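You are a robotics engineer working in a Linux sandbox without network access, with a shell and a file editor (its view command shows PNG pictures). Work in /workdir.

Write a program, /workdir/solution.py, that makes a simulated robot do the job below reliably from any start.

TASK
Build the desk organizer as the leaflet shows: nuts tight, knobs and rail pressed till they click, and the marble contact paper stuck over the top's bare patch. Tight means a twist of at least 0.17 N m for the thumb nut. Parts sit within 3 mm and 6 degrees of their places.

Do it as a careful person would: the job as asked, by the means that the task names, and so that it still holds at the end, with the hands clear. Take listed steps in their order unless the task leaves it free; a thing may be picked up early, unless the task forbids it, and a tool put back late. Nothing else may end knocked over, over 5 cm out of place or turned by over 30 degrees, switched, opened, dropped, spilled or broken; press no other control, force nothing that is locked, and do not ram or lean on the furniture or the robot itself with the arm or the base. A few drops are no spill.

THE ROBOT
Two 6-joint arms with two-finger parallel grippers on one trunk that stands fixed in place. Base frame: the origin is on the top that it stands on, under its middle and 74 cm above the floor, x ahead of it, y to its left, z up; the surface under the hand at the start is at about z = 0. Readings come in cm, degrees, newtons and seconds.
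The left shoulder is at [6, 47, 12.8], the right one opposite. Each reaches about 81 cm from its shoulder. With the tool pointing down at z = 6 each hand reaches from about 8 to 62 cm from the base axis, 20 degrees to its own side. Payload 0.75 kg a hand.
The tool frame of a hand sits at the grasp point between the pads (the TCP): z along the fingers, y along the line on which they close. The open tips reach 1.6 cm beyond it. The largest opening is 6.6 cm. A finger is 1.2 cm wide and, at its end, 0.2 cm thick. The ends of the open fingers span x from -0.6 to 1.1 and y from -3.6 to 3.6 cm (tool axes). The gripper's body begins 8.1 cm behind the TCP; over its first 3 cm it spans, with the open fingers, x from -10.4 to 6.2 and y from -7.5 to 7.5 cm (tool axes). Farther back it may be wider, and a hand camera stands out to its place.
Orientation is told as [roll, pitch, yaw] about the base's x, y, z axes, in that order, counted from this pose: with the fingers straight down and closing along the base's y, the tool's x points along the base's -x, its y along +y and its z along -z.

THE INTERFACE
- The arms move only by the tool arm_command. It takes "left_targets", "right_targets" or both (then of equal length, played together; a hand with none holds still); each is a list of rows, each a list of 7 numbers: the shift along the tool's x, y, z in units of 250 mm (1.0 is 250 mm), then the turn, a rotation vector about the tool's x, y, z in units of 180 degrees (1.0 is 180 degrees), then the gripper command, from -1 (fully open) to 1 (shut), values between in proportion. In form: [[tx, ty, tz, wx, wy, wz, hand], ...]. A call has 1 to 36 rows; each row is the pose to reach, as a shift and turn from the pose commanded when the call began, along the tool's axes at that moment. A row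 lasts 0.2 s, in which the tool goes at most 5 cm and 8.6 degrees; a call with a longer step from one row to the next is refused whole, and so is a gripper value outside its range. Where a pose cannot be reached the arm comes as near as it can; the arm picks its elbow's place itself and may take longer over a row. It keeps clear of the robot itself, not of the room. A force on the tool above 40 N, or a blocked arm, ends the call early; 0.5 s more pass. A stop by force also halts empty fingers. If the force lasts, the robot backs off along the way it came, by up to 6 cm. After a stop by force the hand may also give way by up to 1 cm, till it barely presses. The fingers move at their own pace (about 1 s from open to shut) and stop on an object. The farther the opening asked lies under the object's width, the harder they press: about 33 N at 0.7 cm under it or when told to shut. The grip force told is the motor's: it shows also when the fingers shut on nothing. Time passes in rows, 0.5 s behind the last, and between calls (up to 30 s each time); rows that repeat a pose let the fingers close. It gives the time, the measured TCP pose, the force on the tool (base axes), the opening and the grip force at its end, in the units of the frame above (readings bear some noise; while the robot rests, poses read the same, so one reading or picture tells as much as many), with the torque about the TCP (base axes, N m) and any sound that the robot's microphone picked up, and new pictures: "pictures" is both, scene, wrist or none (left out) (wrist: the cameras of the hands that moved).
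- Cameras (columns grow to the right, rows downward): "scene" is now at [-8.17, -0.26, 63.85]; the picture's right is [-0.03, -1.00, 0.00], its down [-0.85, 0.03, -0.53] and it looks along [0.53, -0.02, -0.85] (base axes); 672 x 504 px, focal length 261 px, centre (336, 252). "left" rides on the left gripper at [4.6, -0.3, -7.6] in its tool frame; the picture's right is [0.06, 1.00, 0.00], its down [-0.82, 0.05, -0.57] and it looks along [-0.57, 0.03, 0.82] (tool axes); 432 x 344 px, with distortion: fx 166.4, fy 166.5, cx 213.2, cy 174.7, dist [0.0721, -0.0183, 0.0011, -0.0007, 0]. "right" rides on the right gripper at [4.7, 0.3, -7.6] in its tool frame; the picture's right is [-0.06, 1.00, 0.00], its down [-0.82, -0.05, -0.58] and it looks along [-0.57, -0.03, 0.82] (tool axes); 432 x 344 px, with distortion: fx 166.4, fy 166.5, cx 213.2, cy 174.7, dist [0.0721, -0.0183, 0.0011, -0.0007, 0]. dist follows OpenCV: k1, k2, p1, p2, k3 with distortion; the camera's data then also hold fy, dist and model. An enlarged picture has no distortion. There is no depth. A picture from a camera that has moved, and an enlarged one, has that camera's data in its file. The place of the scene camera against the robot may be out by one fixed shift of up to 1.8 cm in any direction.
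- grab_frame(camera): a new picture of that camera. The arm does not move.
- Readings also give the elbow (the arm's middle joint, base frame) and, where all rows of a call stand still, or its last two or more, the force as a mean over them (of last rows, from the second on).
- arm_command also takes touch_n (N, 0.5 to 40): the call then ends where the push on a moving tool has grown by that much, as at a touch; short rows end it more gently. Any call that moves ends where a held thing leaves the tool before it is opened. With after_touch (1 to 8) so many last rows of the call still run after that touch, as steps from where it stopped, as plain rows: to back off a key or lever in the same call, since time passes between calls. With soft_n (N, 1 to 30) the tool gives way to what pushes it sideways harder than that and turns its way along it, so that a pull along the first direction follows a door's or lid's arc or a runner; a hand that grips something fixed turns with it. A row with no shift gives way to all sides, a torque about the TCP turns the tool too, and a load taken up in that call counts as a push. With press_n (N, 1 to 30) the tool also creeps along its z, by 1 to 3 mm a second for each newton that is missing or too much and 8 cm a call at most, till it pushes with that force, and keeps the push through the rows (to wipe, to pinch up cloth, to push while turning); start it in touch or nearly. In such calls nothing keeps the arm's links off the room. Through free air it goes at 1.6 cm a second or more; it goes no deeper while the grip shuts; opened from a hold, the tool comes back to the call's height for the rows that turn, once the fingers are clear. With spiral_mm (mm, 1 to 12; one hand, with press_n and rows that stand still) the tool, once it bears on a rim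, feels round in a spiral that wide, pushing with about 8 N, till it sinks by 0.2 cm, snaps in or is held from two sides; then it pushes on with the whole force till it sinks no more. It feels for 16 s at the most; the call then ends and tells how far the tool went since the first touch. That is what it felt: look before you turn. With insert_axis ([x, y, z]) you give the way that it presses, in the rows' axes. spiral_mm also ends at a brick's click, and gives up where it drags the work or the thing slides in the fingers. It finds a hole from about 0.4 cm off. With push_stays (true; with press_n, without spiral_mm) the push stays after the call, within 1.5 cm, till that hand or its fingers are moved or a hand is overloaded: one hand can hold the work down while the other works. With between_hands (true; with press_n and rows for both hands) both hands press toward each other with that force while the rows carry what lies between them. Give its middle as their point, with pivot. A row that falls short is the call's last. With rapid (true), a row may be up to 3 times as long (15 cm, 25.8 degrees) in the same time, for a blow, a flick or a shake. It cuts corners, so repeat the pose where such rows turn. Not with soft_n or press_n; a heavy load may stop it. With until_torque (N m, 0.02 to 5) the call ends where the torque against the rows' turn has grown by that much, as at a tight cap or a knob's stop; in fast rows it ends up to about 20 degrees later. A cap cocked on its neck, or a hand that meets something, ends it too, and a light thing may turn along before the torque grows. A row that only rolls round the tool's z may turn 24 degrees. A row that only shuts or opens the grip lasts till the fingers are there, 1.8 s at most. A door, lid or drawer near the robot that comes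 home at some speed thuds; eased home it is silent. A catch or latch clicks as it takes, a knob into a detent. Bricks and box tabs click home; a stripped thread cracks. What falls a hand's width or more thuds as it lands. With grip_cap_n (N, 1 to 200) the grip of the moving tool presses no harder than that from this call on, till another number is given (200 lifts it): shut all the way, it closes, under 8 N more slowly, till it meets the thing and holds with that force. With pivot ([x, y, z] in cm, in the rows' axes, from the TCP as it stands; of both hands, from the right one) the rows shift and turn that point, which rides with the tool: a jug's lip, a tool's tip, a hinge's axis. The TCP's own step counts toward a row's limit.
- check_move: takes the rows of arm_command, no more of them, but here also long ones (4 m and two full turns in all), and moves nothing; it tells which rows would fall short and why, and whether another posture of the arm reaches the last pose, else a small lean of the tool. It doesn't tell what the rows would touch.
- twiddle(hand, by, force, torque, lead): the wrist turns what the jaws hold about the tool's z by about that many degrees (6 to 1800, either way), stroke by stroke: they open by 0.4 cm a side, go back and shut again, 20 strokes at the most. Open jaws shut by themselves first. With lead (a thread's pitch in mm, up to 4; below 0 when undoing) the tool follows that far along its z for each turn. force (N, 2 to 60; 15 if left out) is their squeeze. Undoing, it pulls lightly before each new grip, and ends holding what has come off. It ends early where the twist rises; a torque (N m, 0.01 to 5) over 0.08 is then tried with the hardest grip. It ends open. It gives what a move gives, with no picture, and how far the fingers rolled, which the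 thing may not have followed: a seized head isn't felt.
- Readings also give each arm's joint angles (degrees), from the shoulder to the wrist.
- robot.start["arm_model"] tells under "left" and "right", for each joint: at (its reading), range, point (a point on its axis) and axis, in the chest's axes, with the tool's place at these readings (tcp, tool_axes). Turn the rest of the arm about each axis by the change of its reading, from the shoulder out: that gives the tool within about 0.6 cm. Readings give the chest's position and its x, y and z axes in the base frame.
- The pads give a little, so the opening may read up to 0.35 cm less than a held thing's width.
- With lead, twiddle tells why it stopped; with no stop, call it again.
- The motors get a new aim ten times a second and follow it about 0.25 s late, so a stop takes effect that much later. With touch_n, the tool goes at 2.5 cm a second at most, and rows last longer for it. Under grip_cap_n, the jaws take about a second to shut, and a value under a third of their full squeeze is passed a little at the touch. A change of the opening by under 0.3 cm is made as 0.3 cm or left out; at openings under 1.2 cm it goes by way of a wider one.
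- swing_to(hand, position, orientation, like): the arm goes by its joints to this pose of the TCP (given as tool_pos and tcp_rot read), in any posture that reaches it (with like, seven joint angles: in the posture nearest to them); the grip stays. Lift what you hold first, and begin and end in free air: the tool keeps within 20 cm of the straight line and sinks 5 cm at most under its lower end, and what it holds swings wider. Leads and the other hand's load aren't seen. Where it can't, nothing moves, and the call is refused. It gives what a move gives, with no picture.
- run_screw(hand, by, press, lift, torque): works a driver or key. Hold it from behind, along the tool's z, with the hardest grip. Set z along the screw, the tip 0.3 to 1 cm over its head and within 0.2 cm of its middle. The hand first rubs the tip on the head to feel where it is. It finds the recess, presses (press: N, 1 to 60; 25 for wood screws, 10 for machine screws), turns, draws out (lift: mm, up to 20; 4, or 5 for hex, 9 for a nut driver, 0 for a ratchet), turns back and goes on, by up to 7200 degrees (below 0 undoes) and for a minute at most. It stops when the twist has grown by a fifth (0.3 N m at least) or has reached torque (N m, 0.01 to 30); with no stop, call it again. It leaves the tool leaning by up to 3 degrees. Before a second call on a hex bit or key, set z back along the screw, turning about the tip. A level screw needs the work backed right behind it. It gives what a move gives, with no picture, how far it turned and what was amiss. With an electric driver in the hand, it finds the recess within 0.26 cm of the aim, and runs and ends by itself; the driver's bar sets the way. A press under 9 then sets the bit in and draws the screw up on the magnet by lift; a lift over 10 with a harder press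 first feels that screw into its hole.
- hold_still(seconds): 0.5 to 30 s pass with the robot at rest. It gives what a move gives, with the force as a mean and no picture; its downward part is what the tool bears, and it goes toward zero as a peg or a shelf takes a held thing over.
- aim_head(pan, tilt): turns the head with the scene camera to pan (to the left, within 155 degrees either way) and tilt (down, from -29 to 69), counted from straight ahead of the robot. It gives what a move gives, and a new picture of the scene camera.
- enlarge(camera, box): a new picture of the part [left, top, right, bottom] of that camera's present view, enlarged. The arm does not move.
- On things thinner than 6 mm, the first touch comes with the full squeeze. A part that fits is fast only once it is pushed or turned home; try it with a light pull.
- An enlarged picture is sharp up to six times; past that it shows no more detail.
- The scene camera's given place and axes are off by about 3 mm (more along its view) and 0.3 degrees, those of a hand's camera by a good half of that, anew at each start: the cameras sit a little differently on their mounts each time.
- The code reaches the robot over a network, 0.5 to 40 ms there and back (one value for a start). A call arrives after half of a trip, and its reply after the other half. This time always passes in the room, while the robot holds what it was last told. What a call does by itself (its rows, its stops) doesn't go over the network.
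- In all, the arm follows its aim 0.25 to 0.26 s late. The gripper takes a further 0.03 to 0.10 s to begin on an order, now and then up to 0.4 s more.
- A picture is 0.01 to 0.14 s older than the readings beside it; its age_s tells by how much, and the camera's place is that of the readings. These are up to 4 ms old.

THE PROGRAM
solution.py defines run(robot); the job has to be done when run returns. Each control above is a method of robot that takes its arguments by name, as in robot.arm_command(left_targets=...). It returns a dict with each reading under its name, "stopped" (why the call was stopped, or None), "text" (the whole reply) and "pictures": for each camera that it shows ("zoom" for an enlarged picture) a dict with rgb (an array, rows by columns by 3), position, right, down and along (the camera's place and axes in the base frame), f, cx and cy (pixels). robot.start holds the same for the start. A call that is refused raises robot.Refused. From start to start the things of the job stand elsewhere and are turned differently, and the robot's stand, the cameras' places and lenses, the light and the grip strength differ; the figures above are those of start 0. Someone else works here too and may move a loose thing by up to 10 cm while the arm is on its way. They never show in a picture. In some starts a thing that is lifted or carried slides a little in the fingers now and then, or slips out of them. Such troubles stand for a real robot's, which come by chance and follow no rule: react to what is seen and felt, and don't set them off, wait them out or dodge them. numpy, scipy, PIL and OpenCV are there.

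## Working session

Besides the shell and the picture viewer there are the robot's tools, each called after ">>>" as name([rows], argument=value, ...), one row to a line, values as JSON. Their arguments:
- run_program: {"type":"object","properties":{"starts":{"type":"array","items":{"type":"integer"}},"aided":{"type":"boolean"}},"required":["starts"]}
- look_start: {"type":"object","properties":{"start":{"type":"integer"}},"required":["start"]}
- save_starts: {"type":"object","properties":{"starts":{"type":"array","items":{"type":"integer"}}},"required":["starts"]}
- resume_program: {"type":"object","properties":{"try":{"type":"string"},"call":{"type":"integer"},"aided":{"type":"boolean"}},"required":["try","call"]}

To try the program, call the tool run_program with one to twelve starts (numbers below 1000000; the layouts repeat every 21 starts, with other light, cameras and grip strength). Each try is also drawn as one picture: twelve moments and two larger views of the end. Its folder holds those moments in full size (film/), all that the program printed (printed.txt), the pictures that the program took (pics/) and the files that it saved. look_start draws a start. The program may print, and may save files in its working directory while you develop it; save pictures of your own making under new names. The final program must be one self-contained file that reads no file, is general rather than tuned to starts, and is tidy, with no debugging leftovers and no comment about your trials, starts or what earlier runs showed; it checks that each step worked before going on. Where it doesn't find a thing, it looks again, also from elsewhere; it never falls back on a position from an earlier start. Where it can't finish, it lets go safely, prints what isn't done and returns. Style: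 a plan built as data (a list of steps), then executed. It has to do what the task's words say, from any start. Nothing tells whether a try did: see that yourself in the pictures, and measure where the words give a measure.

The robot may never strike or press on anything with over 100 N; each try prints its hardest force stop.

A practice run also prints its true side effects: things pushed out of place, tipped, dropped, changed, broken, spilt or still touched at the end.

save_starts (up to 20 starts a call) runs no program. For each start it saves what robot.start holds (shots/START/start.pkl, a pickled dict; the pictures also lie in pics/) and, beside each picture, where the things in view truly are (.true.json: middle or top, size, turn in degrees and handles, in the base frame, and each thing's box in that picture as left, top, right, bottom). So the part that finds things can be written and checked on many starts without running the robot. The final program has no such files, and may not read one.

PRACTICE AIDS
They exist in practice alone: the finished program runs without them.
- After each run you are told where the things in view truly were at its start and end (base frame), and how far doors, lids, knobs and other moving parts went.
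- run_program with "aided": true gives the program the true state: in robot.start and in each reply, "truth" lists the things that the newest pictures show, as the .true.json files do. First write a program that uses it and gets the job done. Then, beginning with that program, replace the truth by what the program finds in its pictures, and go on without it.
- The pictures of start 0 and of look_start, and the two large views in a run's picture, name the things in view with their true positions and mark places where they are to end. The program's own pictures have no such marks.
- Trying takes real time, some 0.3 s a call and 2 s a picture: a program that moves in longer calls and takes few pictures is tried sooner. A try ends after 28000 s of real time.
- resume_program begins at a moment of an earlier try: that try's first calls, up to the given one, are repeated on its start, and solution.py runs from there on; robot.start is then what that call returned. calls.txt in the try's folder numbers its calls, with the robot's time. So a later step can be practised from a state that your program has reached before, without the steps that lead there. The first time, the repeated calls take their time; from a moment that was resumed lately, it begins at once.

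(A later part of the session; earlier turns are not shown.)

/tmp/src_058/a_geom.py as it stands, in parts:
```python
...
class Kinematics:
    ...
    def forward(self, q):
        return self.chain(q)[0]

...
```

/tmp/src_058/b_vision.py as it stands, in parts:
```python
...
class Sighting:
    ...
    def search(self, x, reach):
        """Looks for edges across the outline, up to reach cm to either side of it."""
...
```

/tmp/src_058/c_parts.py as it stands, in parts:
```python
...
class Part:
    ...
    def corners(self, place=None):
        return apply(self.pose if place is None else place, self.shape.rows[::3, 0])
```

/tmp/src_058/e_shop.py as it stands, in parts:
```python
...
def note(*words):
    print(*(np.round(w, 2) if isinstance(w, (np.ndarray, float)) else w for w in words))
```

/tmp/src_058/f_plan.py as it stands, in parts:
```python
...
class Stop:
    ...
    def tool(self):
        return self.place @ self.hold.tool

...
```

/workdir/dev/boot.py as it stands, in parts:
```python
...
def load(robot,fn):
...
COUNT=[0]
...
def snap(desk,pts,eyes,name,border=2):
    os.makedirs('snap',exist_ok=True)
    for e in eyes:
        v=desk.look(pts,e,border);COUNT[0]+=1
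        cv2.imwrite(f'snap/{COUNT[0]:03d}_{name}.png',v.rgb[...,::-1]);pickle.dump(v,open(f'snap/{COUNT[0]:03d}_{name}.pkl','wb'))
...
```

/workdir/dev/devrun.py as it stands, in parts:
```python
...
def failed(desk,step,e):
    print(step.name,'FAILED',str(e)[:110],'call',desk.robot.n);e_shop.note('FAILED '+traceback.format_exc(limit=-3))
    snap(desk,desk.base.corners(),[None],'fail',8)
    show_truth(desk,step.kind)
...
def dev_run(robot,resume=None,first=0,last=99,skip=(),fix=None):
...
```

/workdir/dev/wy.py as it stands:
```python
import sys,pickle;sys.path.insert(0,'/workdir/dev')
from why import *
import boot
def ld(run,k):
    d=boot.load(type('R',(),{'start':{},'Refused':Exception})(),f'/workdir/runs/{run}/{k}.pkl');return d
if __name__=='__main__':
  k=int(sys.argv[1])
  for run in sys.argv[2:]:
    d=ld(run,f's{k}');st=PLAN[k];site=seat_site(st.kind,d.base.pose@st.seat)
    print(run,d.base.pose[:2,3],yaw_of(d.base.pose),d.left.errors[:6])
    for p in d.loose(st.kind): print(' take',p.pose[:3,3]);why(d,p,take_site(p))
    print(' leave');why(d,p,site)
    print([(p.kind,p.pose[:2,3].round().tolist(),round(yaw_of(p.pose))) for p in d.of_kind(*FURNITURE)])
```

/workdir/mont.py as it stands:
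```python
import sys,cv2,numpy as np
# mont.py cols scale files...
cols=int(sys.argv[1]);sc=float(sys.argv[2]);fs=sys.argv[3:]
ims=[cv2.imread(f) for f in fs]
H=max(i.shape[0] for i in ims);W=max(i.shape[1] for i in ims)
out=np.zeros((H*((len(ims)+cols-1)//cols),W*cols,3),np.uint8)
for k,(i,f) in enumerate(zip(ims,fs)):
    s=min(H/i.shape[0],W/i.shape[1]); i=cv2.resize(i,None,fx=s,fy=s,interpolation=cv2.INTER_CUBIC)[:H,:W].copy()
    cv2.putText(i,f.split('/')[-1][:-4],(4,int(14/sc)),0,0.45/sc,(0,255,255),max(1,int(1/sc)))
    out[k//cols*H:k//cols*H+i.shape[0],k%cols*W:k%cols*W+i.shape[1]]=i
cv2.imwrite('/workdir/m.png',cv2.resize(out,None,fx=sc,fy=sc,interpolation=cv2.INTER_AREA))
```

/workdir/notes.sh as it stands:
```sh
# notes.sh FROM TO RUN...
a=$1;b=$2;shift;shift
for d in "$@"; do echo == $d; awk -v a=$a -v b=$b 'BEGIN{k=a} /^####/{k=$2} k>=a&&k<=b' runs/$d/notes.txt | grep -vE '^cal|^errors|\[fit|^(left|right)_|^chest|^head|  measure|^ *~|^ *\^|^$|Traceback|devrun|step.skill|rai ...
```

```bash
cd /workdir; sh notes.sh 4 17 058_start77 | grep "####\|TRUE\|sits\|Trouble\|studs\|reach\|park" | head -120 | cut -c1-120
```

```text
#### 4 fit the right upright call 192 t 269.5 real 814 cpu 98
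 sits upright [.05 -.19 1.69] .93
 TRUE upright [-11.41 -.3 3.8] yaw 90 tilt 0 [1.0, 6.6]
 TRUE upright [-3.31 -.44 3.8] yaw 90 tilt 0 [1.0, 6.6]
 TRUE upright [4.59 -.48 3.8] yaw -90 tilt 0 [1.0, 6.6]
#### 5 fit the back panel call 233 t 320.4 real 906 cpu 102
 sits back [.09 -.17 6.09] .98
 sits2 back [.08 .03 3.28] .97
 TRUE back [-3.42 4.86 3.8] yaw -180 tilt 2 [1.0, 6.6]
#### 6 lay the top on call 284 t 389.0 real 1011 cpu 107
park rail [45.53 11.3] [50. 34.5]
 studs [array([-.05, .07, 1.14]), array([-.05, .04, 1.08])]
 sits top [.15 .78 .28] .99
reach top left .0 [55.61 18.33 90.06 2.09 70.85 -5.94] []
reach top right .0 [61.39 28.97 73.47 -3.91 77.83 -.36] []
 sits top [.12 .02 .51] .99
 TRUE top [-3.4 .06 7.] yaw 0 tilt 0 [6.6, 7.4]
#### 7 start the left nut call 352 t 480.7 real 1132 cpu 116
 sits nut [.03 .27 1.08] .83
 TRUE nut [38.15 -3.37 1.1] yaw -45 tilt 0 [.0, 2.1]
 TRUE nut [-13.6 .04 8.6] yaw 105 tilt 0 [7.6, 9.7]
#### 8 start the right nut call 476 t 648.0 real 1382 cpu 147
d_arm.Trouble: the nut is not where it was
 TRUE nut [40.51 -11.01 1.1] yaw -46 tilt 0 [.0, 2.1]
 TRUE nut [-13.6 .04 8.6] yaw 105 tilt 0 [7.6, 9.7]
 sits nut [.11 -.02 1.14] .97
 TRUE nut [6.8 . 8.6] yaw -62 tilt 0 [7.5, 9.6]
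 TRUE nut [-13.6 -.1 8.6] yaw 106 tilt 0 [7.6, 9.7]
#### 9 tighten the nuts call 614 t 796.6 real 1640 cpu 159
reach nut left .27 [54.31 14.52 95.75 1.82 68.86 7.18] []
reach nut right .32 [60.43 24.44 80.94 -4.24 74.61 -.56] []
 TRUE nut [6.8 . 8.4] yaw 75 tilt 0 [7.4, 9.5]
 TRUE nut [-13.6 .1 8.4] yaw 156 tilt 0 [7.4, 9.5]
#### 10 stick the paper over the patch call 778 t 989.0 real 2048 cpu 162
 TRUE paper [-3.7 -.8 8.5] yaw 0 tilt 4 [7.4, 9.6]
reach top left 1.39 [61.55 22.59 85.78 1.99 59.07 89.34] []
 sits paper [.17 .09 .07] .97
 TRUE paper [-3.4 -.9 7.4] yaw 0 tilt 0 [7.4, 7.4]
#### 11 press the rail in call 836 t 1081.1 real 2161 cpu 168
 sits rail [.19 .14 2.74] .97
reach rail left .05 [55.83 37.44 53.53 2.51 88.48 53.77] []
 sits rail [.19 -.02 2.51] .95
 TRUE rail [-3.4 4.7 8.7] yaw -180 tilt 0 [6.7, 10.8]
#### 12 slide the left drawer in call 905 t 1176.5 real 2309 cpu 173
park knob [19.27 8.43] [41. 25.5]
 sits drawer [.11 4.58 .42] .96
reach drawer left 1.94 [85.63 36.5 78.73 -30.09 91.49 82.33] []
reach drawer left 2.31 [86.22 23.24 105.41 -46.54 58.76 23.11] []
 sits drawer [.14 .15 .49] .95
 TRUE drawer [-7.5 -.4 4.] yaw 0 tilt 90 [1.6, 6.3]
 TRUE drawer [52.3 2.3 4.9] yaw 143 tilt 0 [.0, 9.7]
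#### 13 slide the right drawer in call 986 t 1308.4 real 2523 cpu 195
 sits drawer [.14 4.59 .54] .98
reach drawer left 1.98 [85.57 31.81 81.81 -30.89 66.95 96.83] []
reach drawer left 2.22 [86.66 34.99 83.81 -42.69 65.9 105.44] []
 sits drawer [.08 .22 .42] .95
 TRUE drawer [-7.5 -.4 4.] yaw 0 tilt 90 [1.6, 6.3]
 TRUE drawer [.7 -.4 4.] yaw 0 tilt 90 [1.6, 6.3]
#### 14 press the left knob in call 1032 t 1375.1 real 2650 cpu 201
reach top right .12 [64.38 43.14 51.36 3.09 72.35 -28.11] []
 sits knob [.18 -.07 2.05] .93
 TRUE knob [28. 19.5 1.3] yaw -91 tilt 0 [.0, 2.6]
 TRUE knob [-7.3 -5.6 4.] yaw 0 tilt 90 [2.7, 5.2]
#### 15 press the right knob in call 1089 t 1448.8 real 2814 cpu 208
reach top left .0 [62.43 42.4 51.27 1.86 85.76 .32] []
 sits knob [.22 -.03 1.6] .94
 TRUE knob [.7 -5.6 4.] yaw 0 tilt 90 [2.9, 5.0]
 TRUE knob [-7.3 -5.6 4.] yaw 0 tilt 90 [2.7, 5.2]
#### 16 set the tall cup in call 1149 t 1516.8 real 2943 cpu 213
 sits tall cup [.08 -.02 3.59] .97
 TRUE tall cup [12.6 2.9 5.6] yaw 147 tilt 3 [1.0, 10.3]
#### 17 set the short cup in call 1182 t 1556.2 real 2996 cpu 215
d_arm.Trouble: the short cup did not find its way in
 TRUE short cup [12.4 -3. 3.8] yaw 110 tilt 2 [1.5, 6.2]
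 sits short cup [.08 -.1 1.03] .95
 TRUE short cup [12.6 -3. 3.3] yaw 97 tilt 0 [1.0, 5.5]
```

```bash
cd /workdir; grep -B3 "sits\|studs" runs/058_start77/notes.txt | grep "fit\|sits\|studs" | awk '{printf "%s %s %s | ", $1,$2,$4} END{print ""}' | cut -c1-1500
```

```text
[fit 88 148] | sits upright 0.11 | [fit 107 191] | sits upright 0.09 | [fit 126 232] | sits upright 0.05 | [fit 145 278] | sits back 0.09 | [fit 147 283] | sits2 back 0.03 | studs [array([-0.05, 1.14]), | [fit 171 337] | sits top 0.78 | [fit 177 351] | sits top 0.02 | sits nut 0.27 | sits nut 0.11 | sits paper 0.09 | sits rail 0.14 | sits rail 0.19 | sits drawer 4.58 | sits drawer 0.15 | sits drawer 4.59 | sits drawer 0.22 | sits knob 0.18 | sits knob 0.22 | sits tall [ | sits short [ | 
```

```bash
cd /workdir; cat > /tmp/v1.py <<'EOF'
# raw scene views nearest before given note markers
import sys,re,glob,os;A=sys.argv[1:];sys.argv=sys.argv[:1]+['0'];sys.path.insert(0,'/workdir/dev')
from wy import *
run=A[0];pat=A[1];out=[];last=None
for l in open(f'/workdir/runs/{run}/notes.txt'):
    m=re.search(r'\[fit (\d+)',l)
    if m: last=int(m.group(1))
    if re.search(pat,l):
        d,views,_=pickle.load(open(f'/workdir/runs/{run}/rec/{last:03d}.pkl','rb'))
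        for k,v in enumerate(views):
            fn=f'/tmp/v_{last}_{k}_{l.split()[1][:6].strip("[")}.png';cv2.imwrite(fn,v.rgb[...,::-1]);out.append(fn)
print(*out)
EOF
python3 mont.py 4 0.5 $(cd /tmp; python3 /tmp/v1.py 058_start77 'sits2? (back|top|paper|drawer|rail)|studs')
```

```text
(no output)
```

View /workdir/m.png

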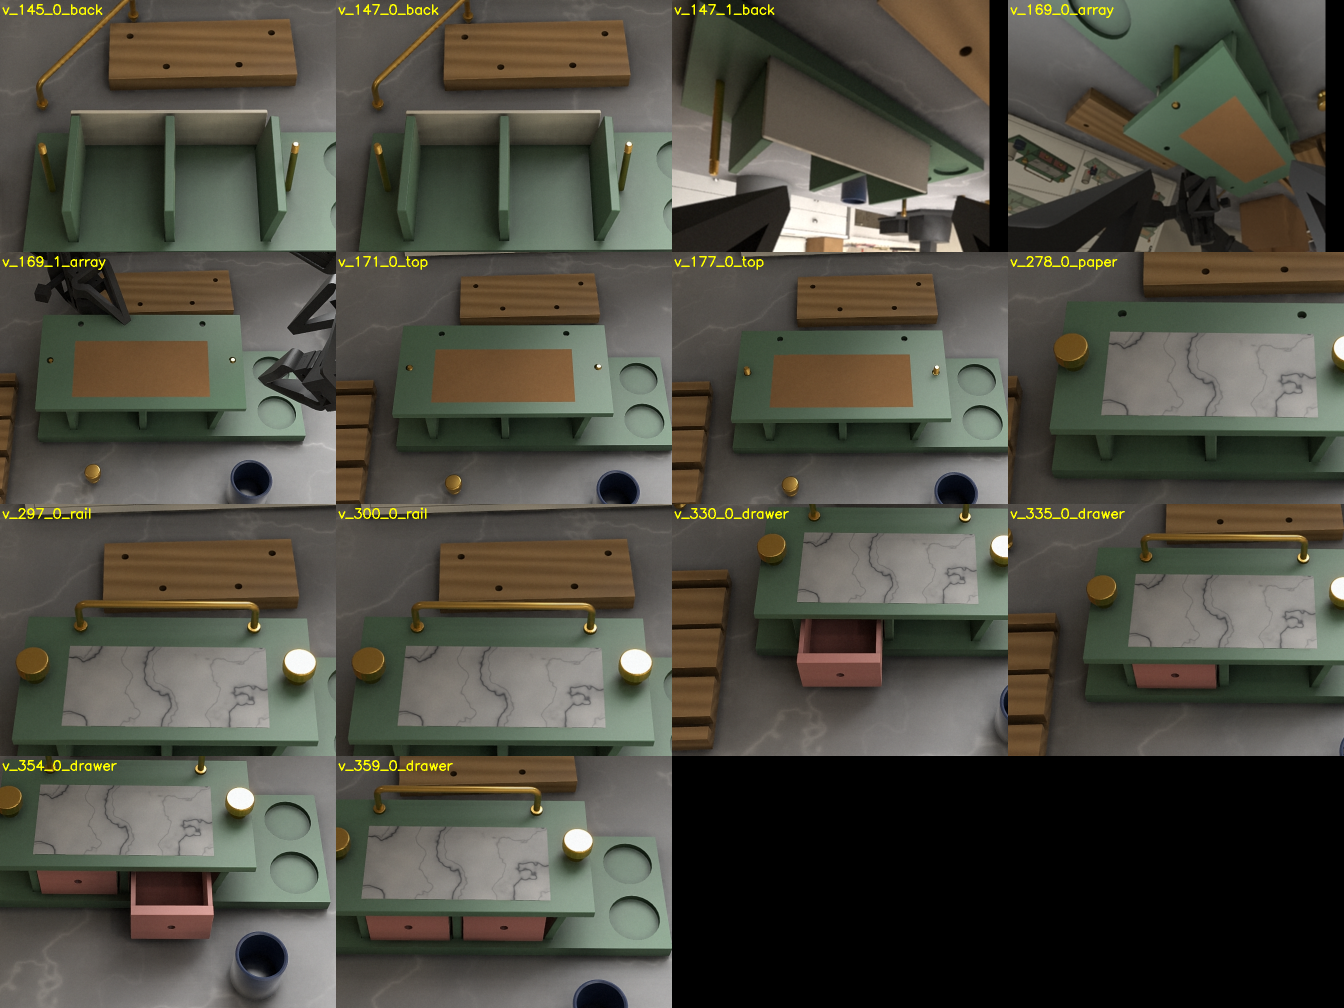

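```bash
cd /workdir; cat > solution.py <<'EOF'
import sys;sys.path.insert(0,'/workdir/dev')
from devrun import *
def fix(desk):
    send=Arm.send
    def spy(self,aims,**o):
        r=send(self,aims,**o);L,R=desk.left,desk.right
        who=traceback.extract_stack()[-2].name+'/'+traceback.extract_stack()[-3].name
        e_shop.note('  @',desk.robot.n,self.name[0],who,int(self.rolled),self.width,'L',L.tool[:3,3],'R',R.tool[:3,3],'aim-read',(self.aim-self.kin.forward(self.q))[:3,3],np.array(r[self.name+'_contact_force']),r[self.name+'_torque'][2])
        if self is R and 'roll' in who and desk.robot.n>560 and COUNT[0]<40: snap(desk,desk.base.corners(),[None],str(desk.robot.n),5)
        return r
    Arm.send=spy
    def stop(desk,step,e):
        failed(desk,step,e);N.append(1)
        if len(N)>1: raise SystemExit
    h_steps.FAILED=stop
N=[]
def run(robot):
    try: dev_run(robot,resume='/workdir/runs/058_start65/s9.pkl',first=9,last=9,fix=fix)
    except SystemExit: pass
EOF
```

```text
(no output)
```

>>> resume_program(try="058_start65", call=485, aided=true)

```text
start 65: the program ran to its end; ended at 804 s after 140 calls; force stops 0; side effects: none; picture: runs/059_start65/film.png
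truly, at the start (base frame, cm): organizer base middle [26.8, 2.0, 4.2], turned -90.0 degrees; short upright middle [17.8, 37.4, 3.6], turned -83.0 degrees; short upright middle [19.5, 24.9, 3.6], turned -83.0 degrees; short upright middle [23.2, 31.7, 3.6], turned -83.0 degrees; back panel middle [27.8, 32.3, 3.6], turned -83.0 degrees; top panel middle [32.3, 32.9, 6.6], turned -83.0 degrees; little drawer middle [46.3, -18.2, 4.9], turned -75.0 degrees; little drawer middle [20.2, -20.9, 4.9], turned -77.0 degrees; tall cup middle [31.9, -50.3, 4.5], turned -60.0 degrees; short cup middle [10.3, -0.2, 2.3], turned 20.0 degrees; marble contact paper middle [33.9, -26.2, 6.0], turned -89.0 degrees; thumb nut middle [16.4, 1.0, 1.1], turned -42.0 degrees; thumb nut middle [21.2, -31.1, 1.1], turned 140.0 degrees; drawer knob middle [48.4, 10.5, 1.3], turned -152.0 degrees; drawer knob middle [48.9, -29.3, 1.3], turned -32.0 degrees; brass rail middle [41.7, 12.2, 0.4], turned 131.0 degrees
truly, at the end (base frame, cm): organizer base middle [26.2, 1.9, 4.2], turned -91.0 degrees; short upright middle [25.6, -2.6, 3.8], turned 179.0 degrees; short upright middle [26.0, 13.3, 3.8], turned 179.0 degrees; short upright middle [25.8, 5.4, 3.8], turned -1.0 degrees; back panel middle [31.0, 5.3, 3.8], turned -91.0 degrees; top panel middle [26.3, 5.4, 7.1], turned -91.0 degrees; little drawer middle [46.3, -18.2, 4.9], turned -75.0 degrees; little drawer middle [20.2, -20.9, 4.9], turned -77.0 degrees; tall cup middle [31.9, -50.3, 4.5], turned -60.0 degrees; short cup middle [10.3, -0.2, 2.3], turned 20.0 degrees; marble contact paper middle [33.9, -26.2, 6.0], turned -89.0 degrees; thumb nut middle [26.5, 15.6, 8.4], turned -38.0 degrees; thumb nut middle [26.0, -4.8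, 8.6], turned -66.0 degrees; drawer knob middle [48.4, 10.5, 1.3], turned -152.0 degrees; drawer knob middle [48.9, -29.3, 1.3], turned -32.0 degrees; brass rail middle [41.7, 12.2, 0.4], turned 131.0 degrees
tighten the nuts FAILED something is in the way of the right arm call 583
tighten the nuts FAILED something is in the way of the right arm call 619
```

```bash
cd /workdir; sh notes.sh 9 9 059_start65 | grep "@\|Trouble" | awk '$2<503 || $2>562' | cut -c1-150 | head -75
```

```text
 @ 491 l play/travel 3 3.76 L [26.26 15.19 12.82] R [25.35 -54.46 34.54] aim-read [-.03 -.09 .32] [1. -1.1 4.1] .08
 @ 494 l roll/tighten_nuts -145 3.76 L [26.23 15.23 12.72] R [25.35 -54.46 34.57] aim-read [-. -.13 .42] [.7 1.2 1.4] -.06
 @ 495 l play/move -145 3.76 L [26.21 15.18 9.84] R [25.34 -54.46 34.59] aim-read [.01 -.11 .29] [.6 -1.5 3.4] .09
 @ 496 l play/settle -144 3.76 L [26.14 15.32 9.69] R [25.35 -54.46 34.6] aim-read [.06 -.13 .45] [-1. 1.6 1.5] .11
 @ 497 l play/settle -144 3.76 L [26.12 15.34 9.81] R [25.35 -54.46 34.61] aim-read [.32 -.49 .77] [-3.2 6.4 -2.] -.13
 @ 498 l play/settle -145 3.76 L [26.24 15.23 9.83] R [25.35 -54.46 34.62] aim-read [.32 -.49 .76] [-2.9 5. -.8] -.11
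 @ 499 l grip/tighten_nuts -146 2.37 L [26.28 15.12 9.86] R [25.35 -54.46 34.64] aim-read [.28 -.37 .72] [-.7 3.3 2.6] -.1
 @ 500 r play/travel 6 3.76 L [26.29 15.12 9.86] R [25.96 -5.22 12.75] aim-read [.15 .53 .92] [-4.8 -9. -1.5] .11
 @ 563 l play/settle -69 3.76 L [26.77 15.19 9.49] R [26.48 -5.1 9.23] aim-read [.14 -.36 .61] [-1.2 2.3 1.2] -.05
 @ 564 l grip/regrip -70 2.37 L [26.75 15.24 9.48] R [26.49 -5.1 9.23] aim-read [.16 -.41 .62] [-2.3 3.5 2.5] -.15
 @ 565 l roll/wind -50 2.38 L [26.74 15.26 9.49] R [26.49 -5.1 9.23] aim-read [.17 -.43 .62] [-2.8 3.6 1.2] .5
 @ 566 l grip/regrip -49 3.76 L [26.87 15.19 9.47] R [26.49 -5.1 9.23] aim-read [.04 -.36 .63] [-1.6 3.7 .9] .16
 @ 567 l roll/regrip -144 3.76 L [26.85 15.06 9.46] R [26.49 -5.1 9.23] aim-read [.06 -.23 .63] [. 2. .6] -.09
 @ 568 l play/settle -145 3.78 L [26.19 15.1 9.48] R [26.49 -5.1 9.23] aim-read [-.03 -.35 .71] [.3 2.1 -.5] -.04
 @ 569 l play/settle -146 3.76 L [26.22 15.27 9.48] R [26.49 -5.1 9.23] aim-read [.07 -.53 .82] [-2.4 6.5 -2.4] -.1
 @ 570 l play/settle -146 3.76 L [26.26 15. 9.54] R [26.49 -5.1 9.23] aim-read [.1 -.51 .88] [-2.2 4. -1.4] -.02
 @ 571 l grip/regrip -146 2.37 L [26.5 15.02 9.59] R [26.42 -5.08 9.26] aim-read [-.14 -.53 .82] [-1.7 5. .2] .11
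 @ 572 r grip/regrip 155 3.74 L [26.47 15.03 9.57] R [26.11 -4.99 9.34] aim-read [.51 .06 .38] [-2.6 -2.2 4.2] .07
 @ 573 r roll/regrip -159 3.76 L [26.14 14.86 9.5] R [27.07 -5.27 9.35] aim-read [-.45 .35 .37] [-.9 -4.1 3.6] -.13
 @ 575 r play/settle -159 3.81 L [26.13 14.86 9.49] R [26.88 -5.21 9.35] aim-read [-1.26 .59 .29] [6.7 3.6 7.1] .1
 @ 576 r play/settle -159 3.82 L [26.13 14.86 9.49] R [26.64 -5.1 9.33] aim-read [-1.46 .59 .23] [6.7 .8 7.1] .18
 @ 577 r play/settle -159 3.83 L [26.13 14.87 9.48] R [26.52 -5.03 9.36] aim-read [-1.52 .53 .15] [5.1 .1 7.] .11
 @ 578 r grip/regrip -158 2.2 L [26.09 14.88 9.45] R [26.52 -5.18 9.32] aim-read [-1.52 .68 .19] [5.8 1.8 9.4] .01
 @ 579 r roll/wind -120 2.18 L [26.11 14.88 9.45] R [26.4 -5.14 9.35] aim-read [-1.4 .64 .16] [3. -2.7 4.9] .27
 @ 581 r grip/regrip -119 3.72 L [26.12 14.91 9.44] R [26.05 -5.11 9.33] aim-read [-1.05 .6 .18] [3.3 -2. 8.8] .07
 @ 582 r roll/regrip -70 3.8 L [26.17 14.88 9.44] R [24.87 -4.33 9.37] aim-read [.13 -.19 .12] [1.5 3.3 7.6] .16
d_arm.Trouble: something is in the way of the right arm
 @ 586 l grip/withdraw -146 3.51 L [26.1 14.84 9.47] R [24.87 -4.33 9.36] aim-read [.27 -.35 .96] [-2.1 3.9 -2.] .02
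 @ 587 l play/move -145 3.51 L [26.05 15.15 12.88] R [24.87 -4.33 9.36] aim-read [.21 -.32 1.5] [. . -3.8] .12
 @ 588 l play/travel 0 3.51 L [25.27 53.73 34.2] R [24.87 -4.32 9.36] aim-read [-.25 .1 .78] [.8 -.7 -4.4] .11
 @ 589 r play/travel 0 3.8 L [25.17 53.71 34.37] R [25.49 -54.34 34.57] aim-read [-.34 -.07 .29] [4.4 -1. 5.1] .14
 @ 595 l play/travel 3 3.81 L [26.23 15.18 12.65] R [25.42 -54.34 34.54] aim-read [-. -.04 .3] [.5 -.2 2.6] .09
 @ 598 l roll/tighten_nuts -146 3.81 L [26.18 15.26 12.43] R [25.4 -54.34 34.53] aim-read [.05 -.12 .52] [.9 -1.5 2.6] -.08
 @ 599 l play/move -146 3.81 L [26.18 15.25 9.72] R [25.39 -54.34 34.53] aim-read [.03 -.1 .27] [.5 -.6 3.1] .11
 @ 600 l play/settle -147 3.81 L [26.25 15.4 9.59] R [25.39 -54.34 34.52] aim-read [-.04 -.12 .36] [-.2 -.4 1.8] -.03
 @ 601 l grip/tighten_nuts -146 2.34 L [26.15 15.36 9.56] R [25.38 -54.34 34.52] aim-read [.05 -.09 .39] [.3 -.1 4.4] .08
 @ 602 r play/travel -38 3.8 L [26.15 15.36 9.56] R [26.43 -4.88 12.35] aim-read [.15 .49 .9] [-4.1 -10. -1.3] -.09
 @ 605 r roll/tighten_nuts 153 3.8 L [26.16 15.36 9.55] R [26.48 -4.73 12.39] aim-read [.09 .35 .86] [-2.7 -4.4 -.3] .13
 @ 607 r play/move 153 3.8 L [26.16 15.36 9.55] R [26.68 -4.81 9.56] aim-read [.21 .05 .35] [.3 . 3.6] -.08
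 @ 608 r play/settle 153 3.77 L [26.17 15.38 9.51] R [26.72 -4.87 9.34] aim-read [.22 .02 .33] [-2.2 -1.7 4.] -.1
 @ 609 r grip/tighten_nuts 153 2.2 L [26.15 15.42 9.38] R [26.46 -4.9 9.34] aim-read [.48 .05 .33] [-3.7 -5.3 3.4] -.05
 @ 610 r grip/regrip 153 3.76 L [26.15 15.46 9.38] R [26.25 -4.81 9.34] aim-read [.69 -.04 .33] [-3.1 -1.6 6.1] .02
 @ 611 r roll/regrip -158 3.9 L [25.5 15.23 9.07] R [27.33 -4.83 9.36] aim-read [-.4 -.01 .31] [3.6 5.7 5.] -.31
 @ 613 r play/settle -159 3.81 L [25.51 15.22 9.06] R [26.5 -4.99 9.38] aim-read [-.75 .24 .31] [2. .5 4.8] .1
 @ 614 r grip/regrip -159 2.16 L [25.52 15.19 9.04] R [25.73 -4.66 9.39] aim-read [.03 -.1 .29] [.2 .7 5.] .01
 @ 615 r roll/wind -120 2.16 L [25.7 15.38 9.] R [25.94 -4.87 9.33] aim-read [-.18 .11 .35] [1.9 -.9 5.1] .36
 @ 617 r grip/regrip -119 3.74 L [25.71 15.4 9.] R [25.96 -5.03 9.37] aim-read [-.2 .27 .32] [.5 -.9 5.] .04
 @ 618 r roll/regrip -70 3.77 L [25.71 15.4 9.] R [25.06 -4.5 9.36] aim-read [.7 -.26 .32] [-3.2 -.5 3.7] .08
d_arm.Trouble: something is in the way of the right arm
 @ 622 l grip/withdraw -146 3.41 L [25.8 15.47 9.02] R [25.11 -4.53 9.35] aim-read [.41 -.19 .95] [-2.4 2.7 -1.3] -.11
 @ 623 l play/move -146 3.41 L [26.1 15.35 12.63] R [25.11 -4.53 9.35] aim-read [.39 -.25 1.47] [-1.1 .1 -4.7] .07
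 @ 624 l play/travel 0 3.41 L [25.21 53.79 34.15] R [25.11 -4.53 9.35] aim-read [-.19 .04 .82] [. -.9 -5.8] .1
 @ 625 r play/travel 0 3.76 L [25.18 53.79 34.28] R [25.45 -54.3 34.51] aim-read [-.31 -.14 .36] [4.5 -1.6 5.4] .12
```

```bash
cd /workdir; grep -v "@" runs/059_start65/notes.txt | grep "fit\|measure\|reach\|TRUE" | cut -c1-200; ls runs/059_start65/fits runs/059_start65/snap/*.png | tr '\n' ' '; python3 mont.py 4 0.55 $(ls runs/059_start65/fits/* | head -8) $(ls runs/059_start65/snap/*.png | head -4)
```

```text
  [fit 1 call 486]
  measure base 0.99 [298, 232] [-0.04  0.02  0.01 -0.    0.   -0.04]
  measure top 0.99 [298, 232] [ 0.02 -0.    0.   -0.05  0.1  -0.07]
  [fit 2 call 487]
  measure drawer 0.96 [263] [ 0.03 -0.01 -0.03 -0.   -0.01  0.1 ]
  [fit 3 call 487]
  measure knob 0.92 [129] [-0.01  0.01 -0.   -0.   -0.   -0.  ]
  [fit 4 call 488]
  measure drawer 0.89 [263] [-0.03 -0.01 -0.01 -0.    0.    0.18]
  [fit 5 call 488]
  measure tall cup 0.98 [167] [ 0.01 -0.04 -0.   -0.    0.    0.  ]
  [fit 6 call 489]
  measure short cup 0.98 [132] [-0. -0. -0.  0. -0.  0.]
  [fit 7 call 490]
  measure rail 0.92 [143] [-0.02 -0.   -0.   -0.    0.    0.43]
  [fit 8 call 490]
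  measure knob 0.92 [124] [ 0.  0. -0.  0. -0.  0.]
reach nut left 0.3 [ 57.99   7.96 105.39  -0.69  63.66  -3.37] []
  [fit 9 call 493]
  measure base 0.97 [118, 117, 57, 3] [-0.06  0.    0.    0.   -0.   -0.08]
  measure top 0.97 [118, 117, 57, 3] [-0.03 -0.02  0.    0.    0.03  0.02]
  measure nut 0.76 [82, 36] [ 0.05 -0.   -0.    0.03 -0.71 -0.  ]
reach nut right 0.42 [63.24 24.16 81.72  2.08 73.16  6.48] []
  [fit 11 call 502]
  measure base 0.99 [109, 101, 55, 86] [ 0.14 -0.1  -0.   -0.    0.   -0.07]
  measure top 0.99 [109, 101, 55, 86] [-0.01  0.02  0.   -0.01  0.11 -0.01]
  measure nut 0.69 [81, 16] [ 0.16  0.25 -0.46  0.6  -2.14  0.  ]
  TRUE nut [ 6.8  -0.02  8.6 ] yaw 45 tilt 0 [7.5, 9.6]
  [fit 17 call 590]
  measure base 0.99 [299, 233] [ 0.11  0.15  0.01 -0.    0.    1.17]
  measure top 0.99 [299, 233] [-0.    0.03  0.01 -0.18 -0.12 -0.02]
  [fit 18 call 591]
  measure drawer 0.95 [263] [ 0.03 -0.01 -0.03 -0.   -0.01  0.21]
  [fit 19 call 591]
  measure knob 0.92 [129] [-0.  0. -0. -0. -0. -0.]
  [fit 20 call 592]
  measure drawer 0.87 [263] [-0.03 -0.01 -0.01 -0.    0.    0.18]
  [fit 21 call 592]
  measure tall cup 0.98 [167] [ 0.01 -0.03 -0.   -0.    0.    0.  ]
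  [fit 22 call 593]
  measure short cup 0.97 [132] [-0. -0. -0.  0.  0.  0.]
  [fit 23 call 594]
  measure rail 0.94 [144] [-0.02  0.01 -0.    0.    0.    0.52]
  [fit 24 call 594]
  measure knob 0.91 [124] [ 0.  0. -0.  0. -0.  0.]
reach nut left 0.76 [ 57.96   8.03 105.7   -0.69  63.29  -3.4 ] []
  [fit 25 call 597]
  measure base 0.99 [117, 115, 58, 3] [-0.04 -0.01  0.01  0.   -0.   -0.19]
  measure top 0.99 [117, 115, 58, 3] [-0.05 -0.01  0.01 -0.05 -0.03  0.01]
  measure nut 0.76 [82, 34] [-0.02  0.02  0.03 -0.28 -0.51 -0.  ]
reach nut right 1.76 [ 62.87  25.31  80.73   2.08  73.   -38.88] []
  [fit 27 call 604]
  measure base 0.97 [87, 127, 40, 62] [ 0.1  -0.02 -0.02  0.   -0.    0.15]
  measure top 0.97 [87, 127, 40, 62] [-0.03  0.02 -0.   -0.14  0.12 -0.02]
  measure nut 0.6 [82, 41] [-0.28 -0.12  0.22  0.84  2.82 -0.  ]
  TRUE nut [ 6.8  -0.08  8.6 ] yaw 25 tilt 0 [7.5, 9.6]
runs/059_start65/snap/013_573.png runs/059_start65/snap/014_579.png runs/059_start65/snap/015_582.png runs/059_start65/snap/016_fail.png runs/059_start65/snap/029_605.png runs/059_start65/snap/030_611.png runs/059_start65/snap/031_615.png runs/059_start65/snap/032_618.png runs/059_start65/snap/033_fail.png  runs/059_start65/fits: 001.jpg 002.jpg 003.jpg 004.jpg 005.jpg 006.jpg 007.jpg 008.jpg 009.jpg 010.jpg 011.jpg 012.jpg 017.jpg 018.jpg 019.jpg 020.jpg 021.jpg 022.jpg 023.jpg 024.jpg 025.jpg 026.jpg 027.jpg 028.jpg 
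```

View /workdir/m.png

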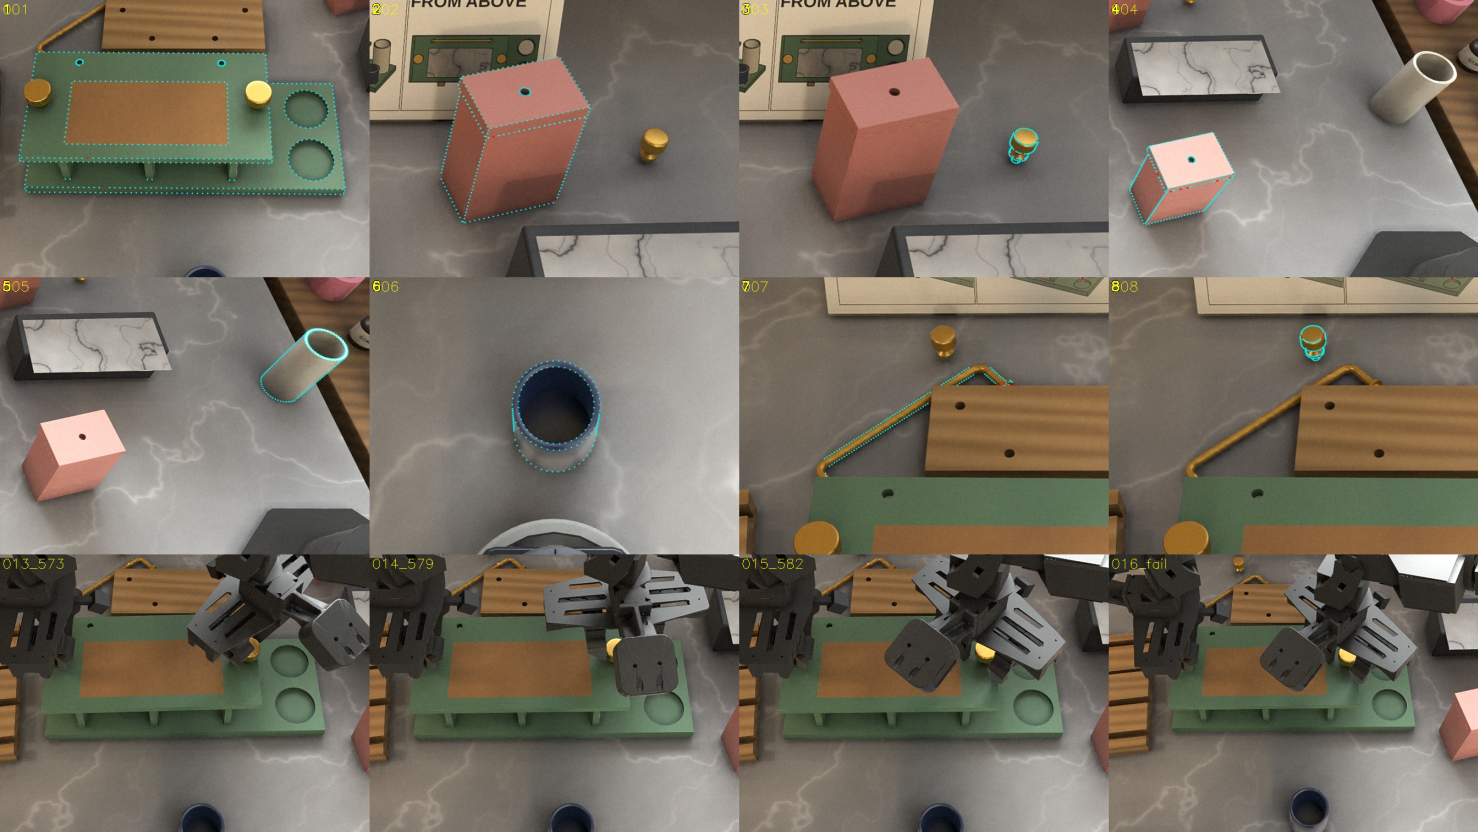

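```bash
cd /workdir; sed -n 85,300p src/e_shop.py
```

```text
        low, high = low.min(axis=0), high.max(axis=0)
        half = size / 2 * max(((high - low) / size).max(), 1 / 7)
        middle = np.clip((low + high) / 2, half, size - half)
        box = np.concatenate([middle - half, middle + half]).round().astype(int).tolist()
        view = View(self.robot.enlarge(camera=name, box=box)["pictures"]["zoom"], camera)
        self.mask_arms(view, arm)
        self.balance(view, self.greys[name])
        return view

    def overview(self):
        """All that the scene camera sees, put together from nine enlarged pictures."""
        height, width = self.scene["rgb"].shape[:2]
        tiles = [[self.robot.enlarge(camera="scene", box=[u, v, u + width // 3, v + height // 3])["pictures"]["zoom"]
                  for u in range(0, width, width // 3)] for v in range(0, height, height // 3)]
        rgb = np.vstack([np.hstack([tile["rgb"] for tile in row]) for row in tiles])
        view = View(tiles[0][0] | {"rgb": rgb}, self.scene_pose())
        self.mask_arms(view, None)
        self.balance(view, self.greys["scene"])
        for seam in range(-3, 3):
            view.masked[height + seam::height] = view.masked[:, width + seam::width] = 1
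        return view

    def balance(self, view, greys):
        """Takes the colour of the bare desk, in the first pictures of a camera, for white."""
        if len(greys) < 7:
            spots = SPOTS[~behind_boxes(SPOTS, view.pose[:3, 3], self.blocks(margin=1))]
            pixels = view.project(spots)[view.holds(view.project(spots), 3)]
            if len(pixels) > 40:
                grey = np.median(sample(view.rgb, pixels), axis=0) + 1
                greys.append(grey / grey[1])
        view.white = np.float32(np.median(greys or [np.ones(3)], axis=0))

    def mask_arms(self, view, owner):
        view.masked = np.zeros(view.rgb.shape[:2], np.uint8)
        for arm in self.arms:
            pieces = [apply(arm.tool, finger_points(arm.width, side, levels))
                      for side in (-1, 1) for levels in (FINGER[:4, 0], FINGER[3:5 if arm is owner else None, 0])]
            if arm is not owner:
                boxes = arm.boxes()
                pieces += [apply(place, CORNERS * half) for place, half in boxes[:4] + boxes[6:]]
            for piece in pieces:
                seen = apply(inv(view.pose), piece)
                if seen[:, 2].min() > 1:
                    cv2.fillConvexPoly(view.masked, cv2.convexHull(view.pixels(seen).astype(np.int32)), 1)
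        view.masked = cv2.dilate(view.masked, np.ones((7, 7), np.uint8))

    def blocks(self, *but, margin=0.1):
        return [box for part in self.parts if part not in but for box in part.shape.blocks(part.pose, margin)]

    def freedom(self, part, doubt, first, rides):
        """A part's pose as a function of the fitted numbers, their spread, and the spans over which to try them."""
        own, holder, before, base = slice(first, first + 6), self.holder(part), part.pose, self.base.pose
        swing = min(np.degrees(1.3 * doubt / np.ptp(part.shape.rows[:, 0], axis=0).max()), 25)
        if holder:
            pad, swing = holder.tool @ pose(PAD), max(swing, 7 * doubt)
            rest = inv(pad) @ before
            # Seen end-on, the tilt of a knob cannot be told.
            swing = 0.4 if part.kind == "knob" and rest[0, 2] > 0.3 else swing
            return (lambda x: pad @ twist(x[own]) @ rest, [doubt / 2, 0.05, doubt / 2, 0.7, swing, 0.7],
                    {first: doubt, first + 2: doubt, first + 4: swing})
        loose = [doubt / 2, *[min(5 * doubt, 3)] * 2] if part.seat is not None else [0.05, 1, 1] if part.kind in PANELS else [0.02] * 3
        turns = {} if looks_round(part.kind, before) else {first + 5: swing}
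        return (lambda x: nudged(base, rides * x[:6]) @ inv(base) @ nudged(before, x[own]),
                [doubt, doubt, *loose, swing if turns else 0.01], {first: doubt, first + 1: doubt} | turns)

    def measure(self, views, doubts, least=FOUND):
        """Corrects the poses of parts (part: by how many cm it may be out). Tells whether all of them were found."""
        RECORD(self, views, doubts)
        roofs = [top for top in self.of_kind("top") if top.seat is not None and self.base in doubts and top not in doubts]
        doubts = dict.fromkeys([self.base] * (self.base in doubts) + roofs, 0.06) | doubts
        places, spans, groups, spread = {}, {}, {}, []
        for k, (part, doubt) in enumerate(doubts.items()):
            rides = part.seat is not None and self.base in doubts
            places[part], own_spread, spans[part] = self.freedom(part, doubt, 6 * k, rides)
            spread += own_spread
            groups[part] = [Sighting(view, part.shape, places[part], lambda x, n=n, view=view: view.pose @ twist(x[n:n + 6]),
                                     self.blocks(part), COLOURS.get(part.kind),
                                     [*range(6 * rides), *range(6 * k, 6 * k + 6), *range(n, n + 6)])
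                            for n, view in zip(itertools.count(6 * len(doubts), 6), views)]
        for view in views:
            spread += [0.01] * 3 + [0.03] * 3 if view is views[0] else [0.07] * 3 + [0.15] * 3
        sightings, x = sum(groups.values(), []), np.zeros(len(spread))
        for roof in roofs:
            groups[roof] = groups[self.base] = groups[roof] + groups[self.base]
        for part, doubt in doubts.items():
            if doubt > 0.3:
                x = scan(groups[part], x, spans[part], doubt)
        x, _ = fit(sightings, spread, (0.4, 0.2, 0.1), x)
        SHOW(sightings, x)
        for part, group in groups.items():
            part.count, part.support = sum(sighting.count for sighting in group), support(group)
        found = [part for part in doubts if part.support > least]
        for k, part in enumerate(doubts):
            note('  measure', part.kind, support(groups[part]), [s.count for s in groups[part]], x[6 * k:6 * k + 6])
        for part in found:
            self.put(part, places[part](x))
        return len(found) == len(doubts)

    def holder(self, part):
        return next((arm for arm in self.arms if arm.held is part), None)

    def put(self, part, place):
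        """Notes that a part is at this pose."""
        part.pose = place = twist(twist_of(place))
        if self.holder(part):
            part.grasp = inv(self.holder(part).tool) @ place
        elif part is self.base:
            self.set_base(place)
        elif part.seat is not None:
            part.seat = inv(self.base.pose) @ place

    # -- calibration --

    def camera_for(self, numbers, arm, q):
        if arm is None:
            return self.scene_pose(numbers[34:40])
        errors = numbers[:17] if arm is self.left else numbers[17:34]
        return arm.camera_in_hand(errors) if q is None else arm.tool_at(q, errors) @ arm.camera_in_hand(errors)

    def adjust(self, records, base):
        """Fits the errors of both arms and all cameras to what the cameras saw of the base and the fingers."""
        spread = np.concatenate([Arm.SPREAD, Arm.SPREAD, self.SCENE_SPREAD, [3, 3, 3]])
        numbers = np.concatenate([self.left.errors, self.right.errors, self.scene_errors,
                                  (self.base.pose - base)[:2, 3], [wrap(yaw_of(self.base.pose) - yaw_of(base))]])

        def miss(record, numbers):
            arm, q, seen, weight = record
            place = np.eye(4) if arm and q is None else nudged(base, on_desk(numbers[40:]))
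            return weight @ twist_of(inv(place @ seen) @ self.camera_for(numbers, arm, q))

        for round_ in range(3):
            information, pull = np.diag(spread ** -2.0), -numbers / spread ** 2
            for record in records:
                now, jacobian = miss(record, numbers), np.zeros((6, len(numbers)))
                own = {self.left: range(17), self.right: range(17, 34), None: range(34, 40)}[record[0]]
                for k in [*own, 40, 41, 42]:
                    jacobian[:, k] = (miss(record, numbers + 1e-2 * np.eye(len(numbers))[k]) - now) / 1e-2
                trust = 1 / (1 + now @ now / 12) if round_ or record is not records[-1] else 1
                information += trust * jacobian.T @ jacobian
                pull -= trust * jacobian.T @ now
            numbers = numbers + np.linalg.solve(information, pull)
        self.left.errors, self.right.errors, self.scene_errors = numbers[:17], numbers[17:34], numbers[34:40]
        for arm in self.arms:
            arm.tool = arm.tool_at(arm.q)
        self.set_base(nudged(base, on_desk(numbers[40:])))
        return [float(norm(miss(record, numbers))) for record in records]

    def locate_camera(self, view, shape, place, spread, reach, blocks=()):
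        """The camera's pose against a shape that it sees, a weight for errors in it, and the fit's support."""
        sighting = Sighting(view, shape, lambda x: place, lambda x: view.pose @ twist(x), list(blocks))
        swivel = np.degrees(reach / norm((place - view.pose)[:3, 3]))
        sighting.colour = green if shape is self.base.shape else None
        x = scan([sighting], np.zeros(6), {3: swivel, 4: swivel, 5: swivel}, reach)
        sighting.colour = None
        x, information = fit([sighting], spread, np.geomspace(reach / 2, 0.05, 6), x)
        floor = np.diag(np.square([0.02, 0.02, 0.02, 0.06, 0.06, 0.1]))
        weight = np.linalg.cholesky(np.linalg.inv(np.linalg.inv(information + 1e-3 * np.eye(6)) + floor)).T
        return inv(place) @ view.pose @ twist(x), weight, sighting.support

    def viewpoints(self, arm):
        """Postures from which the hand's camera sees the base, as unlike each other as can be."""
        found = []
        for heading, tilt, spin, distance in itertools.product(range(0, 360, 45), (12, 32, 50), (0, 90, 180, 270), (13, 20)):
            T = turn(EZ, heading) @ turn(EY, tilt) @ turn(EZ, spin) @ TOOL_DOWN
            T = pose(apply(self.base.pose, [0, 0, DECK]), T) @ shift(-1, 0, -distance)
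            found += [q for q in arm.postures(T, 12) if 25 < q[4] and abs(q[3]) < 60 and abs(q[5]) < 110
                      and T[2, 3] > 11 and self.room(arm, [q]) > 3.5]
        scale = np.array([2, 1.5, 1, 1.5, 1.2, 0.5])
        chosen = [min(found, key=lambda q: norm((q - arm.q) * scale))]
        while len(chosen) < 6:
            chosen.append(max(found, key=lambda q: min(norm((q - c) * scale) for c in chosen)))
        tour = chosen[:1]
        for _ in range(5):
            tour.append(min((c for c in chosen if not any(c is t for t in tour)), key=lambda c: np.abs(c - tour[-1]).max()))
        return tour

    def calibrate(self, arms):
        """Finds the errors of the scene camera and of these arms, and corrects the parts that were seen with the old ones."""
        base, shape = self.base.pose, self.base.shape
        before = self.scene_pose()
        view = self.look(self.base.corners())
        records = [(None, None, *self.locate_camera(view, shape, base, [3] * 6, 2.0, self.blocks(self.base))[:2])]
        misses = self.adjust(records, base)
        for arm in arms:
            for q in self.viewpoints(arm):
                self.travel(arm, q, rest=2)
                known = sum(record[0] is arm for record in records)
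                if known == 0:
                    view = self.look(apply(arm.tool, FINGERS.rows[:, 0]), arm, 0.3)
                    view.pose, view.masked = arm.camera_in_hand(), None
                    records.append((arm, None, *self.locate_camera(view, FINGERS, np.eye(4), Arm.SPREAD[11:], 0.4)[:2]))
                view = self.look(self.base.corners(), arm, 1.5)
                seen, weight, support = self.locate_camera(view, shape, self.base.pose, [1.5] * 3 + [5] * 3,
                                                           3.5 if known < 4 else 1.5, self.blocks(self.base))
                if support > 0.7:
                    records.append((arm, arm.q, seen, weight))
                    misses = self.adjust(records, base)
                    note('cal', arm.name, round(support, 2), np.round(misses, 1))
            self.travel(arm, Arm.REST)
        for part in self.parts:
            if part is not self.base:
                eye, ray = self.scene_pose()[:3, 3], (self.scene_pose() @ inv(before))[:3, :3] @ (part.pose - before)[:3, 3]
                part.pose = pose(eye + ray * (part.pose[2, 3] - eye[2]) / ray[2], part.pose)
        note('errors', self.left.errors, self.right.errors, self.scene_errors)
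        if any(sum(record[0] is arm and miss < 6 for record, miss in zip(records, misses)) < 5 for arm in arms):
            raise Trouble("the hand cameras do not agree on where the base is")

    def watch(self, arm, points, side, rises=(25, 40, 55), beside=()):
        """Brings a hand's camera to where it sees these points, if it can be from along the line side.
        It leaves room for the postures beside, which the other arm is going to take."""
        middle = points.mean(axis=0)
        distance = np.clip(2 * norm(points - middle, axis=1).max(), 23, 28)
        taken = [box for q in (None, *beside) for box in arm.partner.boxes(q)]
        blocks, options = taken + self.blocks(arm.partner.held, margin=-0.1), []
        for heading, rise in itertools.product(range(0, 360, 20), rises):
            outward = (turn(EZ, heading) @ turn(EY, -rise))[:3, 0]
```

```bash
cd /workdir; python3 mont.py 2 1.0 runs/059_start65/fits/{011,012,027,028}.jpg
```

```text
(no output)
```

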